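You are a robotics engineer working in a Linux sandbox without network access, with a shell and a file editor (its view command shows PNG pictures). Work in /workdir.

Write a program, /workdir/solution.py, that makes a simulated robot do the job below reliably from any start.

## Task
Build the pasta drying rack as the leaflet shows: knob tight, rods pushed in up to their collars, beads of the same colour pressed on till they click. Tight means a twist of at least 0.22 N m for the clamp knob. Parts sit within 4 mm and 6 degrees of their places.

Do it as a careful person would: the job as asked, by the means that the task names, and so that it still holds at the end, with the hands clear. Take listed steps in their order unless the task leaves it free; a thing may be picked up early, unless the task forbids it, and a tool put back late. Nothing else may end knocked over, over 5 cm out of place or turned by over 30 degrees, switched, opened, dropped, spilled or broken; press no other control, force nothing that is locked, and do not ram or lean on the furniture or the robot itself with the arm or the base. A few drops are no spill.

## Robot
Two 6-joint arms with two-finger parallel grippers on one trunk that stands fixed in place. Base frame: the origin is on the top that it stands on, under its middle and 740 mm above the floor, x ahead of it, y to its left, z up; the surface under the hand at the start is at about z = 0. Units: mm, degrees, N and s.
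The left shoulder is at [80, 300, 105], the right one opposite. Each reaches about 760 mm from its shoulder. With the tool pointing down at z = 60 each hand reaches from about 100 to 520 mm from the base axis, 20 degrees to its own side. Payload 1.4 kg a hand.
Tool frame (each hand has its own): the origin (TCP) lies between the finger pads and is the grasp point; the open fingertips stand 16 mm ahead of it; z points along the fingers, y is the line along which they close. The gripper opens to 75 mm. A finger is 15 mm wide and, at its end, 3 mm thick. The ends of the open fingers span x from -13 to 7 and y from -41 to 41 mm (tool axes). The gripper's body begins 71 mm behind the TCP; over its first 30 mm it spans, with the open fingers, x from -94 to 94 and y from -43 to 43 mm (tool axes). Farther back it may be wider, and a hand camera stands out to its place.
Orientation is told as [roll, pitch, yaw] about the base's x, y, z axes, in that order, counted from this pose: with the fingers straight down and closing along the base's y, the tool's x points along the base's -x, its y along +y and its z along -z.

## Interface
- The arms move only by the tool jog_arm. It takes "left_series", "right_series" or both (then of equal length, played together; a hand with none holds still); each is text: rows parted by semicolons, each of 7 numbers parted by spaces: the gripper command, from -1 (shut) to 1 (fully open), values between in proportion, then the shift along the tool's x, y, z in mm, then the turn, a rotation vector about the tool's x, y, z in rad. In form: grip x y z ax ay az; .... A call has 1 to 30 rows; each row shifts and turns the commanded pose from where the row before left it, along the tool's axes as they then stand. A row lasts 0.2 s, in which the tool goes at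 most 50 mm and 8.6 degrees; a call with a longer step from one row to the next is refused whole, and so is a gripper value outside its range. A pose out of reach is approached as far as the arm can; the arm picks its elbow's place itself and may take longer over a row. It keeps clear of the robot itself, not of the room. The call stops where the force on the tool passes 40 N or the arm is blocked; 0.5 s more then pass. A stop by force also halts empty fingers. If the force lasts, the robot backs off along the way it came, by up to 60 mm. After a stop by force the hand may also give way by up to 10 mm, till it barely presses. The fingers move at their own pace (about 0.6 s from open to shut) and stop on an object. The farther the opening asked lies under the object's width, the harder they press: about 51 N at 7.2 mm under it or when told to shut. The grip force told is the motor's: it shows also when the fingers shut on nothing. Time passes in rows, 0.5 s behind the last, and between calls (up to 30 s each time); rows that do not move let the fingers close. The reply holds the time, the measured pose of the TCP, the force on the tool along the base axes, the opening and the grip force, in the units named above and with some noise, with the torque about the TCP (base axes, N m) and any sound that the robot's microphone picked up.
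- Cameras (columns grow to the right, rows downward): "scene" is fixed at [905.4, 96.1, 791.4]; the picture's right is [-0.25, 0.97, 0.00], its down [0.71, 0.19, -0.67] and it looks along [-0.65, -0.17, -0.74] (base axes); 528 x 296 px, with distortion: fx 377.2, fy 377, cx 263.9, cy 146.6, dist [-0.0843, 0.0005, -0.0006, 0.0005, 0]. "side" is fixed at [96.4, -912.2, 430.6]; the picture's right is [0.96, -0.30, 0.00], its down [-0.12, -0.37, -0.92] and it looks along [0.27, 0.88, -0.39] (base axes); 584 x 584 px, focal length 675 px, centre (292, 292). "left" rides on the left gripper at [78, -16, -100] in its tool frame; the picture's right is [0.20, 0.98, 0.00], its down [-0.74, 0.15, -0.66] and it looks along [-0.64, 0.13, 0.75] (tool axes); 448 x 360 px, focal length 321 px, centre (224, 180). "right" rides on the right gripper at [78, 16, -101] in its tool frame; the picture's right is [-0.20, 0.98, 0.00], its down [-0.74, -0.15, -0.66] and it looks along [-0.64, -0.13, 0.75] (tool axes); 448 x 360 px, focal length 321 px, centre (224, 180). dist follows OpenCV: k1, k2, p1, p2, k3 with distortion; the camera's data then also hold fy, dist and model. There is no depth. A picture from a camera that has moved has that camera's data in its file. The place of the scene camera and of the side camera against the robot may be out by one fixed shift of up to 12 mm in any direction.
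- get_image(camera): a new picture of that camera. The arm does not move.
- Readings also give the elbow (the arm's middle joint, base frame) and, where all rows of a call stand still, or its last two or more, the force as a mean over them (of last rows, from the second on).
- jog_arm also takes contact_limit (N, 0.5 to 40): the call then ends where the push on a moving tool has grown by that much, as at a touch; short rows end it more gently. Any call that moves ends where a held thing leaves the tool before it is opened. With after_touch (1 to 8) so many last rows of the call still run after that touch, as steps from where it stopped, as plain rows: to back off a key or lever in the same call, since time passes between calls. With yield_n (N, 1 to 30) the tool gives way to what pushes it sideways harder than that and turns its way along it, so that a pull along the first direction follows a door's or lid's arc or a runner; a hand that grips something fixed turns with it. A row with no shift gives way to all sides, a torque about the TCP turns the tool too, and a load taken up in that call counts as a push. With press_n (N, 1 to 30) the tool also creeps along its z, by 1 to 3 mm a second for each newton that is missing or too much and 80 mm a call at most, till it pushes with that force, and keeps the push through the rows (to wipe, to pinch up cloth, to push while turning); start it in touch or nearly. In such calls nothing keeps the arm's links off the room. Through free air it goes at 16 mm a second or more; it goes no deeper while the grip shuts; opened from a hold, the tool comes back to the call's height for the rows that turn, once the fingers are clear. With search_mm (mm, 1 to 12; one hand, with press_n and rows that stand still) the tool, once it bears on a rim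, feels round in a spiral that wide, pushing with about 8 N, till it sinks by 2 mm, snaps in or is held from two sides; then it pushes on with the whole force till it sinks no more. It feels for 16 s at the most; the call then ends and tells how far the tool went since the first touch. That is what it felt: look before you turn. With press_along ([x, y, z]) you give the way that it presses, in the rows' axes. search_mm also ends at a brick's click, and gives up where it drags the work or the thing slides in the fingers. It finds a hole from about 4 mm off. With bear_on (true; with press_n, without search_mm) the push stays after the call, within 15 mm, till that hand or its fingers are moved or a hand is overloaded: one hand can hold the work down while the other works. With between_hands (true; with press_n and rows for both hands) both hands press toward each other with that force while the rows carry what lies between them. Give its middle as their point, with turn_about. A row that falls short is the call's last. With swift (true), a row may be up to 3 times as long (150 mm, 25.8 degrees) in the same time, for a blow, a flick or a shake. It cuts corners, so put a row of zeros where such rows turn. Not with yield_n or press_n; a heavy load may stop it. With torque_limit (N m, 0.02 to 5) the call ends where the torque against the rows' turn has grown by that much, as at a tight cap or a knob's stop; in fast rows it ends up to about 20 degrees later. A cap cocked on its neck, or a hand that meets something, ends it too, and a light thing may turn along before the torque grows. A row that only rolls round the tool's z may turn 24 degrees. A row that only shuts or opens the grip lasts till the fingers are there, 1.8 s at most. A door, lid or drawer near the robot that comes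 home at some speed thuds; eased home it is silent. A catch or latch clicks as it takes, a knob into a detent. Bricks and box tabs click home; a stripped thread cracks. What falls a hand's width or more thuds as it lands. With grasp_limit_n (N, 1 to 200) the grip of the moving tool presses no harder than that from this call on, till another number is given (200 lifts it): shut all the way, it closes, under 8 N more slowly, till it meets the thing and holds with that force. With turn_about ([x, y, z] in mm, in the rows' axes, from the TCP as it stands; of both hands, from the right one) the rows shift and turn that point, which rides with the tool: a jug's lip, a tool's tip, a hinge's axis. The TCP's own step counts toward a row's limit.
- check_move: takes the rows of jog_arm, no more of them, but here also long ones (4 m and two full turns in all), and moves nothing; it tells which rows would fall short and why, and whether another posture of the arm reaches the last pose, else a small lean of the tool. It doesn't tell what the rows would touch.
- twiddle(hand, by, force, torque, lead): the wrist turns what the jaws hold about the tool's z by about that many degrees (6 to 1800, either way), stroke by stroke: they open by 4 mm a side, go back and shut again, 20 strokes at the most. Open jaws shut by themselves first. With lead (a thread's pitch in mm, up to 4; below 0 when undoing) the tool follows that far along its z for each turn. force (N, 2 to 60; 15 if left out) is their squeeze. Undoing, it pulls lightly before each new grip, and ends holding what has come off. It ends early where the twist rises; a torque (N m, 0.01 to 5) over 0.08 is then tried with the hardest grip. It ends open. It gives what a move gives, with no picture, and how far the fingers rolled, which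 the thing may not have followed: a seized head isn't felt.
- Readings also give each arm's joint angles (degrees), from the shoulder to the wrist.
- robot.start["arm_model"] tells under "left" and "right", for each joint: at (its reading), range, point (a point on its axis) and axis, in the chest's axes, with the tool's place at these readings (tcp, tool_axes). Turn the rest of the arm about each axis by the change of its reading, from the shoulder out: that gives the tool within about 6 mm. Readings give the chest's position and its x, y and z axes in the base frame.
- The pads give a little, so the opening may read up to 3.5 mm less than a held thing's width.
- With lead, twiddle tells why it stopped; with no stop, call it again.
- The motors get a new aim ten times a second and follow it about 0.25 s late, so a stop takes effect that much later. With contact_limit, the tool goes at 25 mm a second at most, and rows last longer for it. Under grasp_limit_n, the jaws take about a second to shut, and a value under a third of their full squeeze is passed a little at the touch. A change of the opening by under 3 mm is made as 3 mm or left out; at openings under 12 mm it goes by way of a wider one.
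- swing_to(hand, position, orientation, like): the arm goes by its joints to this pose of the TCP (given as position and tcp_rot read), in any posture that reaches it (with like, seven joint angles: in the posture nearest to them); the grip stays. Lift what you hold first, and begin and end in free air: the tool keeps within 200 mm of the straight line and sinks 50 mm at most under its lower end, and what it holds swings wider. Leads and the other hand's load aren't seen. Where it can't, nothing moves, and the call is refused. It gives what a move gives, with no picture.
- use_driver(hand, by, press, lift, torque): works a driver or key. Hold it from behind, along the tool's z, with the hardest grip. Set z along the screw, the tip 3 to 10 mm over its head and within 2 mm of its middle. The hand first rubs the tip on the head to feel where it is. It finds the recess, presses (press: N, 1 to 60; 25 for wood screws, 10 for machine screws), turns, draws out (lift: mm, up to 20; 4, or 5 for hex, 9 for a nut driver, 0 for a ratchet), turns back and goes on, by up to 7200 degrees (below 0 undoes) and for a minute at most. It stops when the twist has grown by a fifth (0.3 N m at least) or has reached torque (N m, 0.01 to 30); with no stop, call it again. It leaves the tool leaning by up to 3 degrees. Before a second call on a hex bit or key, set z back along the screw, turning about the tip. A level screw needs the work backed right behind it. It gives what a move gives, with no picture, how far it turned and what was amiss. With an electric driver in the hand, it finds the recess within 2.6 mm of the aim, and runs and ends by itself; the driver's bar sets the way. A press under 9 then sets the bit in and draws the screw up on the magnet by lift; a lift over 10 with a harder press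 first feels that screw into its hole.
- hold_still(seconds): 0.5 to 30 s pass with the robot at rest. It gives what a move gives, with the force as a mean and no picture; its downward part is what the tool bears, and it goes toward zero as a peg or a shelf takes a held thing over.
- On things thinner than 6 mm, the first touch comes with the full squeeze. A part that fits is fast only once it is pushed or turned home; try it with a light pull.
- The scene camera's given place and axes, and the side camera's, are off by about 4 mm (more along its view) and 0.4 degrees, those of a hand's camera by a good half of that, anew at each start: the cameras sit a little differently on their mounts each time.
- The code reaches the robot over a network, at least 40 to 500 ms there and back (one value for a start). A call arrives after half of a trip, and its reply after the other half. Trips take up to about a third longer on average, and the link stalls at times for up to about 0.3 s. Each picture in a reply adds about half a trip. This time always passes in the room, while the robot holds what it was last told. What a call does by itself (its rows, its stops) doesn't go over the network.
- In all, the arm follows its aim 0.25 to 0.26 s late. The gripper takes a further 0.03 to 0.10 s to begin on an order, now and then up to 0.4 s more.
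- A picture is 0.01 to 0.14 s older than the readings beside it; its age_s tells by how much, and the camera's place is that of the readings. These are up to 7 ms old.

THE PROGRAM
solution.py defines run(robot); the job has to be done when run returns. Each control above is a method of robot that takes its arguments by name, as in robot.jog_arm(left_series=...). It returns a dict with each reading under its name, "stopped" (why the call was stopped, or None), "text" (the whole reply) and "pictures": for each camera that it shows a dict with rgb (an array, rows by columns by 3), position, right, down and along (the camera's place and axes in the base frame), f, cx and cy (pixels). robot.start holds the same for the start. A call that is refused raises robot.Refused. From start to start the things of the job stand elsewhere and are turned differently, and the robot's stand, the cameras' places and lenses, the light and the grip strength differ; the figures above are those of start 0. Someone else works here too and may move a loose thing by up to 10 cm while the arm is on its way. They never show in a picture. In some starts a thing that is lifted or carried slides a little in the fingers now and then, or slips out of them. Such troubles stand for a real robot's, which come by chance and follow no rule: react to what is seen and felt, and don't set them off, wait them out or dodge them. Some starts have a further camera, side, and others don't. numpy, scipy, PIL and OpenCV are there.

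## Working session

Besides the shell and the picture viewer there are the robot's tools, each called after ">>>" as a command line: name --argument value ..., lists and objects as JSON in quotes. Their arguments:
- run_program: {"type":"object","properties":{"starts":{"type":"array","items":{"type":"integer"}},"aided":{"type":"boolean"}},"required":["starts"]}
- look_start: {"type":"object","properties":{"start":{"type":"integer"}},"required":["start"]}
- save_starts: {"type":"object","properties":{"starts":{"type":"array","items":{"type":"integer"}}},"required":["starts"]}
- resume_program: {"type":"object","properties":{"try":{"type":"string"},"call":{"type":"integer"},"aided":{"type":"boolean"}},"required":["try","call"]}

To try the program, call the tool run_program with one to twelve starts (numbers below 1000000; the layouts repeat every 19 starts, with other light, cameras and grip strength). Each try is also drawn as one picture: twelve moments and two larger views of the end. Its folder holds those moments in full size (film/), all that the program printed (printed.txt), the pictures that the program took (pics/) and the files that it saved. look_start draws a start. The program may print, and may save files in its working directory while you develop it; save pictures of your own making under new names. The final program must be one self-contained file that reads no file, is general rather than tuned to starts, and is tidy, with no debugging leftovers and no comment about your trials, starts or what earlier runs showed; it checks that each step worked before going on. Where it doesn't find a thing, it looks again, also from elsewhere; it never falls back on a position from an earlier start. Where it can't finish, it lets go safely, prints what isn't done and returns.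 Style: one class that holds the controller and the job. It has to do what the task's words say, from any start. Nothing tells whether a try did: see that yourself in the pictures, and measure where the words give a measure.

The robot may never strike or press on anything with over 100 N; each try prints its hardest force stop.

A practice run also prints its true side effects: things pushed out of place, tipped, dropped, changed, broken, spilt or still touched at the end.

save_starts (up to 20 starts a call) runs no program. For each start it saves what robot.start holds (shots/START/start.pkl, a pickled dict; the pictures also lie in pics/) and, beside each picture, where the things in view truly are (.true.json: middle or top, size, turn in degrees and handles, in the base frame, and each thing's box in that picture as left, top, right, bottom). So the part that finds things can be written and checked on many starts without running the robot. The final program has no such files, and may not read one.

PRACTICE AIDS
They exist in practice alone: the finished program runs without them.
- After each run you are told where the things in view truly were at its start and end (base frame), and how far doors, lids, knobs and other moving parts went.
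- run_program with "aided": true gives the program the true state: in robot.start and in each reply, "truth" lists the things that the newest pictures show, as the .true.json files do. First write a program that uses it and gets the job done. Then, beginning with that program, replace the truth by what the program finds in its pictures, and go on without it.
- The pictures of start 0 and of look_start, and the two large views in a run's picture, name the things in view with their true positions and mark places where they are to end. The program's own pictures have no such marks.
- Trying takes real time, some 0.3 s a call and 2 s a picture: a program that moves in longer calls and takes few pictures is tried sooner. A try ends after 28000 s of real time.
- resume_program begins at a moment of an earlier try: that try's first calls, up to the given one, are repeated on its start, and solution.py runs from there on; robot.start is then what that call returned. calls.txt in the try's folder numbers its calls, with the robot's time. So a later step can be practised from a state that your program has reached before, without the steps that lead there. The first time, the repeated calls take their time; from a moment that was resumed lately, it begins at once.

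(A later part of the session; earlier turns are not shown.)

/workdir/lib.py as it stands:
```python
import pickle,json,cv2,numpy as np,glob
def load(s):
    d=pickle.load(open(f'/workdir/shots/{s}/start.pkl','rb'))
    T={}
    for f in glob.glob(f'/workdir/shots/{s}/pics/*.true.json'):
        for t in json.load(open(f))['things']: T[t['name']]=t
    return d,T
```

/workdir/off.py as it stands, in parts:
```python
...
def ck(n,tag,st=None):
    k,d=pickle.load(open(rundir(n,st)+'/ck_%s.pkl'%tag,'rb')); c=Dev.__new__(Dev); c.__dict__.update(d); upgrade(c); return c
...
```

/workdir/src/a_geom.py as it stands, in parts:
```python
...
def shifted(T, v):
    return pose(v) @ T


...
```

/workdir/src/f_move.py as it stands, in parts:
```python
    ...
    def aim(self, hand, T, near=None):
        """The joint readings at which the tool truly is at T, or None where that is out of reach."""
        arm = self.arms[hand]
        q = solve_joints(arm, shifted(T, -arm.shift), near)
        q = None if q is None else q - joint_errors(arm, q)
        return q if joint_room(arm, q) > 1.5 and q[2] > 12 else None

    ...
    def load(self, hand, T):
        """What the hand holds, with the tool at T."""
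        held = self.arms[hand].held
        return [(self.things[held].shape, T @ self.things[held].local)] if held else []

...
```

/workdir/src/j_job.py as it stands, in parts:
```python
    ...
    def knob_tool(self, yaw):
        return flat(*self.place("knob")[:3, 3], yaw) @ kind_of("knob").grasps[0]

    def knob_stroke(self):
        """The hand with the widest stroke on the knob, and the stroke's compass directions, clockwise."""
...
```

View /workdir/v/a.png

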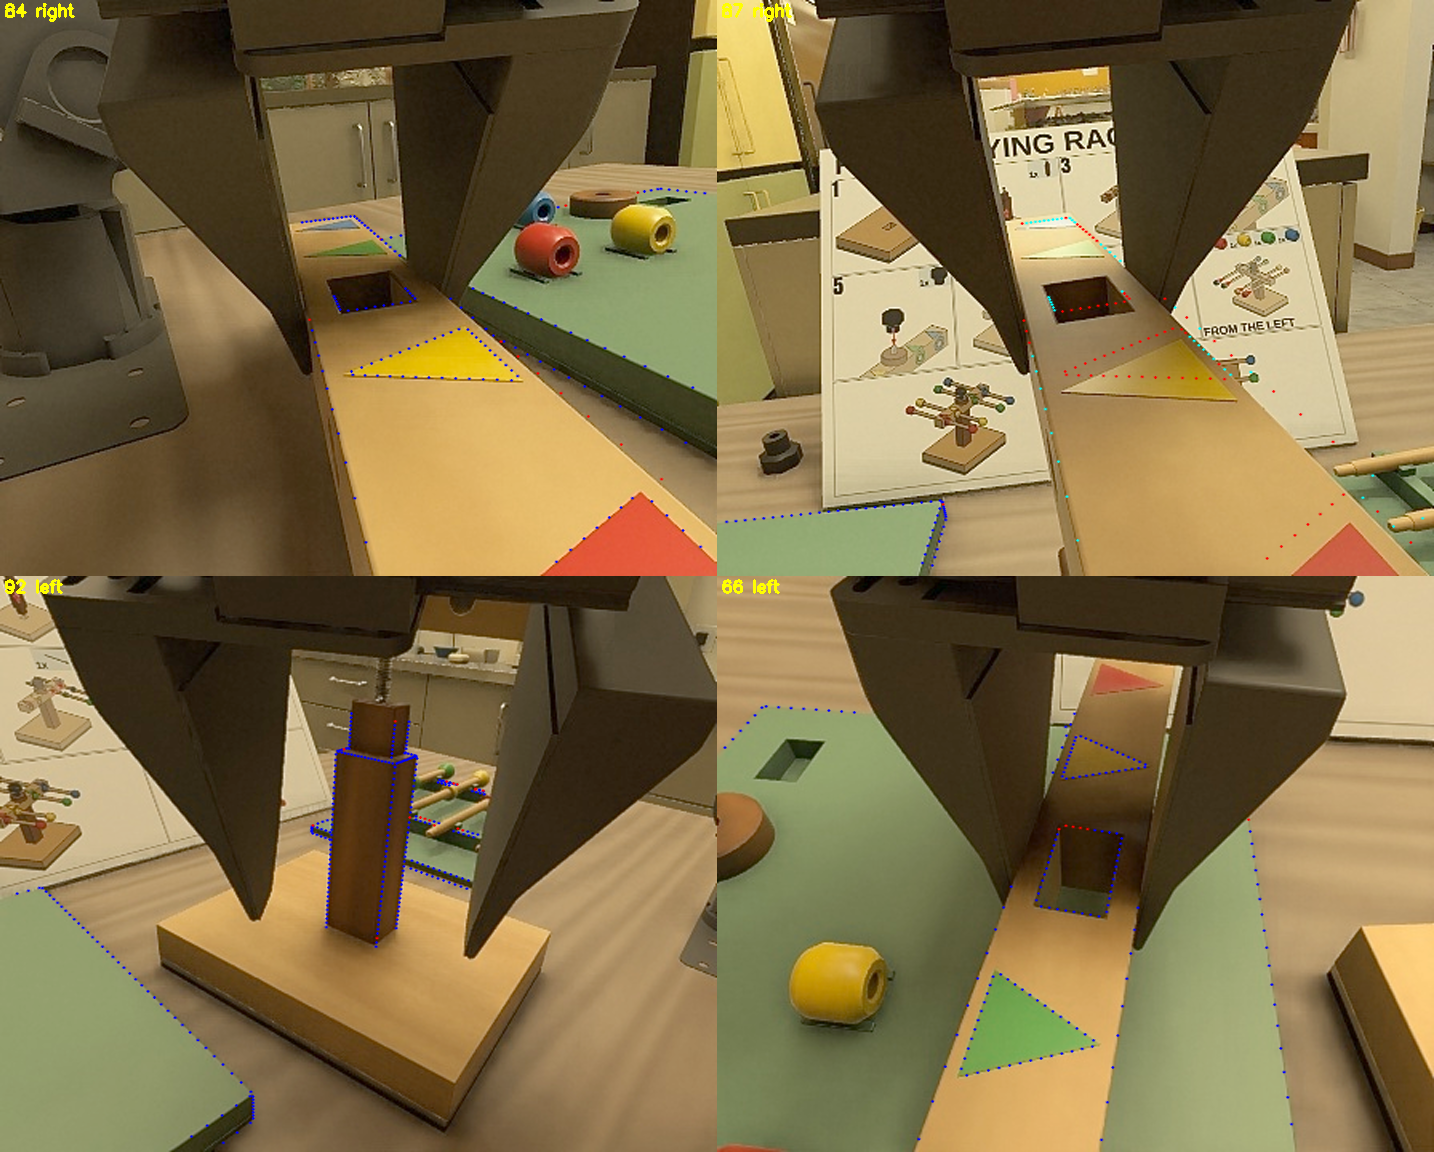

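```bash
cd /workdir; ls shots | tr '\n' ' '; python3 - <<'E'
import glob,json,pickle
for s in sorted(int(x.split('/')[1]) for x in glob.glob('shots/*')):
    T={}
    for f in glob.glob(f'shots/{s}/pics/*.true.json'):
        j=json.load(open(f)); j=j['things'] if isinstance(j,dict) else j
        for t in j: T[t['name']]=t
    print(s,' | '.join('%s %s t%s'%(n.split()[-1][:4]+n[0],[int(c) for c in T[n]['centre']],T[n]['tilt']) for n in ('clamp knob','clamp disc','pasta rack post','pasta rack beam') if n in T), [ (T[n]['tilt'],int(T[n]['centre'][2])) for n in T if 'bead' in n or 'drying rod' in n])
d=pickle.load(open('runs/031_start47/log.pkl','rb'))
last=None
for n,k,kw,r in [(0,0,0,d['start'])]+d['calls']:
    tr=r.get('truth') or []; tr=tr['things'] if isinstance(tr,dict) else tr
    for t in tr:
        if t['name']=='clamp knob' and (t['centre'],t['tilt'])!=last: last=(t['centre'],t['tilt']); print(n,t)
E
grep -n "find knob" runs/031_start47/log.txt
```

```text
0 1 10 11 12 13 14 15 16 17 18 2 3 4 5 6 7 8 9 0 knobc [484, 178, 31] t0 | discc [420, 280, 22] t0 | postp [475, 280, 95] t0 | beamp [395, 115, 29] t0 [(90, 29), (90, 29), (90, 29), (90, 29), (90, 26), (90, 26), (90, 26), (90, 26)]
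1 knobc [469, 172, 31] t0 | discc [404, 247, 22] t0 | postp [459, 247, 95] t0 | beamp [379, 83, 29] t0 [(90, 29), (90, 29), (90, 29), (90, 29), (90, 26), (90, 26), (90, 26), (90, 26)]
2 knobc [346, 151, 31] t0 | discc [351, 245, 22] t0 | postp [406, 244, 95] t0 | beamp [322, 81, 29] t0 [(90, 29), (90, 29), (90, 29), (90, 29), (90, 26), (90, 26), (90, 26), (90, 26)]
3 knobc [259, 269, 31] t0 | discc [270, 330, 22] t0 | postp [325, 330, 95] t0 | beamp [245, 165, 29] t0 [(90, 29), (90, 29), (90, 29), (90, 29), (90, 26), (90, 26), (90, 26), (90, 26)]
4 knobc [357, 168, 31] t0 | discc [363, 233, 22] t0 | postp [375, 280, 95] t0 | beamp [206, 123, 29] t0 [(90, 29), (90, 29), (90, 29), (90, 29), (90, 26), (90, 26), (90, 26), (90, 26)]
5 knobc [349, 204, 31] t0 | discc [358, 276, 22] t0 | postp [413, 276, 95] t0 | beamp [332, 112, 29] t0 [(90, 29), (90, 29), (90, 29), (90, 29), (90, 26), (90, 26), (90, 26), (90, 26)]
6 knobc [396, 239, 31] t0 | discc [491, 264, 22] t0 | postp [452, 331, 95] t0 | beamp [385, 160, 29] t0 [(90, 29), (90, 29), (90, 29), (90, 29), (90, 26), (90, 26), (90, 26), (90, 26)]
7 knobc [449, 236, 31] t0 | discc [405, 329, 22] t0 | postp [460, 330, 95] t0 | beamp [384, 164, 29] t0 [(90, 29), (90, 29), (90, 29), (90, 29), (90, 26), (90, 26), (90, 26), (90, 26)]
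8 knobc [487, 166, 31] t0 | discc [402, 223, 22] t0 | postp [457, 221, 95] t0 | beamp [338, 83, 29] t0 [(90, 29), (90, 29), (90, 29), (90, 29), (90, 26), (90, 26), (90, 26), (90, 26)]
9 knobc [542, 236, 15] t180 | discc [360, 282, 22] t0 | postp [415, 279, 95] t0 | beamp [316, 139, 29] t0 [(90, 29), (90, 29), (90, 29), (90, 29), (90, 26), (90, 26), (90, 26), (90, 26)]
10 knobc [382, 228, 31] t0 | discc [352, 331, 22] t0 | postp [407, 335, 95] t0 | beamp [337, 165, 29] t0 [(90, 29), (90, 29), (90, 29), (90, 29), (90, 26), (90, 26), (90, 26), (90, 26)]
11 knobc [389, 142, 31] t0 | discc [397, 232, 22] t0 | postp [452, 232, 95] t0 | beamp [371, 67, 29] t0 [(90, 29), (90, 29), (90, 29), (90, 29), (90, 26), (90, 26), (90, 26), (90, 26)]
12 knobc [468, 179, 31] t0 | discc [417, 291, 22] t0 | postp [475, 280, 95] t0 | beamp [395, 115, 29] t0 [(90, 29), (90, 29), (90, 29), (90, 29), (90, 26), (90, 26), (90, 26), (90, 26)]
13 knobc [423, 159, 31] t0 | discc [417, 85, 22] t0 | postp [418, 250, 95] t0 | beamp [266, 73, 29] t0 [(90, 29), (90, 29), (90, 29), (90, 29), (90, 26), (90, 26), (90, 26), (90, 26)]
14 knobc [411, 177, 31] t0 | discc [501, 173, 18] t49 | postp [461, 227, 95] t0 | beamp [335, 48, 29] t0 [(90, 29), (90, 29), (90, 29), (90, 29), (90, 26), (90, 26), (90, 26), (90, 26)]
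15 knobc [504, 207, 31] t0 | discc [431, 216, 22] t0 | postp [475, 280, 95] t0 | beamp [395, 115, 29] t0 [(90, 29), (90, 29), (90, 29), (90, 29), (90, 26), (90, 26), (90, 26), (90, 26)]
16 knobc [353, 122, 31] t0 | discc [308, 229, 22] t0 | postp [363, 224, 95] t0 | beamp [210, 74, 29] t0 [(90, 29), (90, 29), (90, 29), (90, 29), (90, 26), (90, 26), (90, 26), (90, 26)]
17 knobc [336, 255, 31] t0 | discc [320, 330, 22] t0 | postp [375, 330, 95] t0 | beamp [295, 165, 29] t0 [(90, 29), (90, 29), (90, 29), (90, 29), (90, 26), (90, 26), (90, 26), (90, 26)]
18 knobc [456, 182, 31] t0 | discc [400, 236, 22] t0 | postp [454, 239, 95] t0 | beamp [384, 70, 29] t0 [(90, 29), (90, 29), (90, 29), (90, 29), (90, 26), (90, 26), (90, 26), (90, 26)]
0 {'name': 'clamp knob', 'centre': [542.0, 236.0, 15.0], 'size': [34.0, 34.0, 30.0], 'yaw': 85.0, 'tilt': 180, 'foot_top_z': [0.0, 30.0]}
98:   find knob False 1.0s [(0.42, [346, 284, 16], 0), (0.26, [470, 188, 16], 0), (0.24, [294, 72, 16], 0), (0.23, [386, 148, 16], 0)]
```

```bash
cd /workdir; cat mock.py t34.py; cat > t40.py <<'E'
from off import *
c=ck(31,'tighten_knob',29)
h,yaws=c.knob_stroke(); print(h,np.round(yaws))
for y in yaws[[0,-2,-1]] if hasattr(yaws,'shape') else [yaws[0],yaws[-2],yaws[-1]]:
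    print(round(y),c.aim(h,c.knob_tool(y)), c.aim(h,shifted(c.knob_tool(y),-7*Z)))
print(c.arms[h].errors, c.arms[h].sag)
E
python3 t40.py; grep -E "^#(150|151|152|158|159|160) " runs/031_start29/log.txt | cut -c1-150
```

```text
# kinematic stand-in for the robot, to test the planning offline
from off import *
class Fake:
    Refused=RuntimeError
    def __init__(s,c): s.c=c; s.n=0; s.t=0; s.truth={}; s.calls=[]; s.strokes=0
    def reply(s):
        r=dict(stopped=None,text='',time=s.t,pictures={})
        for h,a in s.c.arms.items():
            q=np.zeros(7); q[a.joints]=a.q; T=a.reading
            r.update({h+'_position':T[:3,3],h+'_tcp_rot':Rotation.from_matrix(T[:3,:3]@TOOL_DOWN).as_euler('xyz',degrees=True),h+'_joint angles':q,h+'_finger_gap':a.gap,h+'_force':np.zeros(3),h+'_moment':[0,0,.6],h+'_finger_force':0})
        return r
    def jog_arm(s,**k):
        s.n+=1; r=s.reply()
        for h,a in s.c.arms.items():
            if h+'_series' not in k: continue
            T=a.command; q=a.q
            for row in k[h+'_series'].split(';'):
                v=np.array(row.split(),float); T=nudge(T,v[1:]); q2=solve_joints(a,T,q); s.t+=.2
                assert size_of(v[1:])[0]<=50 and size_of(v[1:])[1]<=8.6,size_of(v[1:])
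                if q2 is None or joint_room(a,q2)<0: r['text']='out of reach'; T=chain(a,q)[0]; break
                q=q2
            Q=np.zeros(7); Q[a.joints]=q; gap=(v[0]+1)/2*FULL_GAP
            for n,t in s.c.things.items():
                kind=KINDS.get(n.split()[-1])
                if kind and t.local is not None and gap<5 and gap_between((t.shape,s.c.place(n)),(tube_shape(np.zeros(3),14*Z,3),s.c.place(h)),5)<3: gap=width_in(n,inv(s.c.place(n))@s.c.place(h))-1
            if a.held and v[0]==-1: gap=a.width
            r.update({h+'_position':T[:3,3],h+'_tcp_rot':Rotation.from_matrix(T[:3,:3]@TOOL_DOWN).as_euler('xyz',degrees=True),h+'_joint angles':Q,h+'_finger_gap':gap})
        if 'torque_limit' in k:
            s.strokes+=1
            if s.strokes>22: r['stopped']='torque'
        if len(k)==2 and 'left_series' in k and 'right_series' in k: r['heard']='snap'
        s.t+=.5; return r
def mock(c):
    c.robot=Fake(c); c.marks={}; c.look=lambda hand,*names: {n:True for n in names}; c.dump=lambda:None; return c
def from_truth(st):
    d,T=load(st); c=Dev(Rec(SimpleNamespace(start=d,Refused=RuntimeError))); mock(c)
    for n,P in truth_poses(T).items():
        if n in('knob',) and T['clamp knob']['foot_top_z'][0]<5: P=shifted(P,-16*Z)
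        c.put(n,None,P,doubt(1,.3))
    for h,a in c.arms.items():
        q=c.lookout(h,-10); a.q=q; a.command=a.reading=chain(a,q)[0]; c.refresh(h)
    c.passed=['survey']; return c
from mock import *
import off
for st in map(int,sys.argv[1:]):
    c=from_truth(st); t=time.process_time(); g=Dev.attempt.__globals__; g['LOG']=open('v/mock%d.txt'%st,'w')
    print('---',st,fmt(c.place('base')))
    try: c.build()
    except Exception: print(traceback.format_exc()[-600:])
    print(st,'calls',c.robot.n,'t %.0f'%c.robot.t,'cpu %.0f'%(time.process_time()-t),fmt(c.place('base')),len(c.fitted))
left [   2.   -8.  -18.  -28.  -38.  -48.  -58.  -68.  -78.  -88.  -98. -108.]
2 [ 61.24   9.9   76.22  76.48 120.81  60.79] [ 61.24   9.41  78.46  74.72 120.81  60.79]
-98 [ 44.26   5.95  81.44  69.4   62.2  -45.8 ] [ 44.26   5.52  83.57  67.7   62.2  -45.8 ]
-108 [ 43.25   9.89  76.22  76.5   58.41 -57.66] [ 43.25   9.41  78.46  74.74  58.41 -57.66]
[[ 0.3   0.47 -0.99 -0.02  0.4  -1.51]
 [ 0.    0.05  0.06  0.21  0.48  0.  ]
 [-0.12 -0.04 -0.02 -0.02 -0.07 -0.02]
 [-0.01  0.    0.    0.    0.03 -0.05]] [-0.24  0.26 -0.52  0.02 -0.08 -0.05]
#150 t246 l 18r {'torque_limit': 0.3} d[ 4.9  2.8 -1.8] at[281.4  15.  205.4] dq[ 0.5 -4.5  7.3 -8.3  3.5 13.9] F[-3.4  1.8 -0.1] M[-0.08, -0.02, 0.07
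#151 t247 l 1r  d[ 0.5  1.1 -1.4] at[281.9  16.1 204. ] dq[ 0.4 -4.5  7.  -8.3  3.  13.8] F[-1.3  1.   0.3] M[-0.07, -0.01, -0.03] g48.1 
#152 t248 l 20r  d[-0.7  2.2 -8.8] at[281.2  18.4 195.2] dq[0. 0. 0. 0. 0. 0.] F[-1.   0.1 -1.4] M[-0.02, -0.01, 0.02] g48.1 left hand out of reach, a
#158 t276 l 19r {'torque_limit': 0.3} d[ 3.7  0.5 -1.7] at[281.4  14.6 203.8] dq[ 0.4 -3.3  5.2 -5.9  3.2 11.9] F[-2.3  0.9  1.4] M[-0.09, 0.0, 0.04] 
#159 t277 l 1r  d[-1.4  3.2 -6.1] at[280.1  17.8 197.7] dq[ 0.5 -4.4  5.4 -7.4  3.  12.2] F[-1.5  0.5 -0.6] M[-0.06, 0.01, 0.03] g48.1 
#160 t278 l 19r  d[1.8 1.3 0.3] at[281.9  19.1 198. ] dq[0. 0. 0. 0. 0. 0.] F[-1.8  2.  -0.5] M[0.03, 0.0, 0.05] g48.1 left hand out of reach, approac
```

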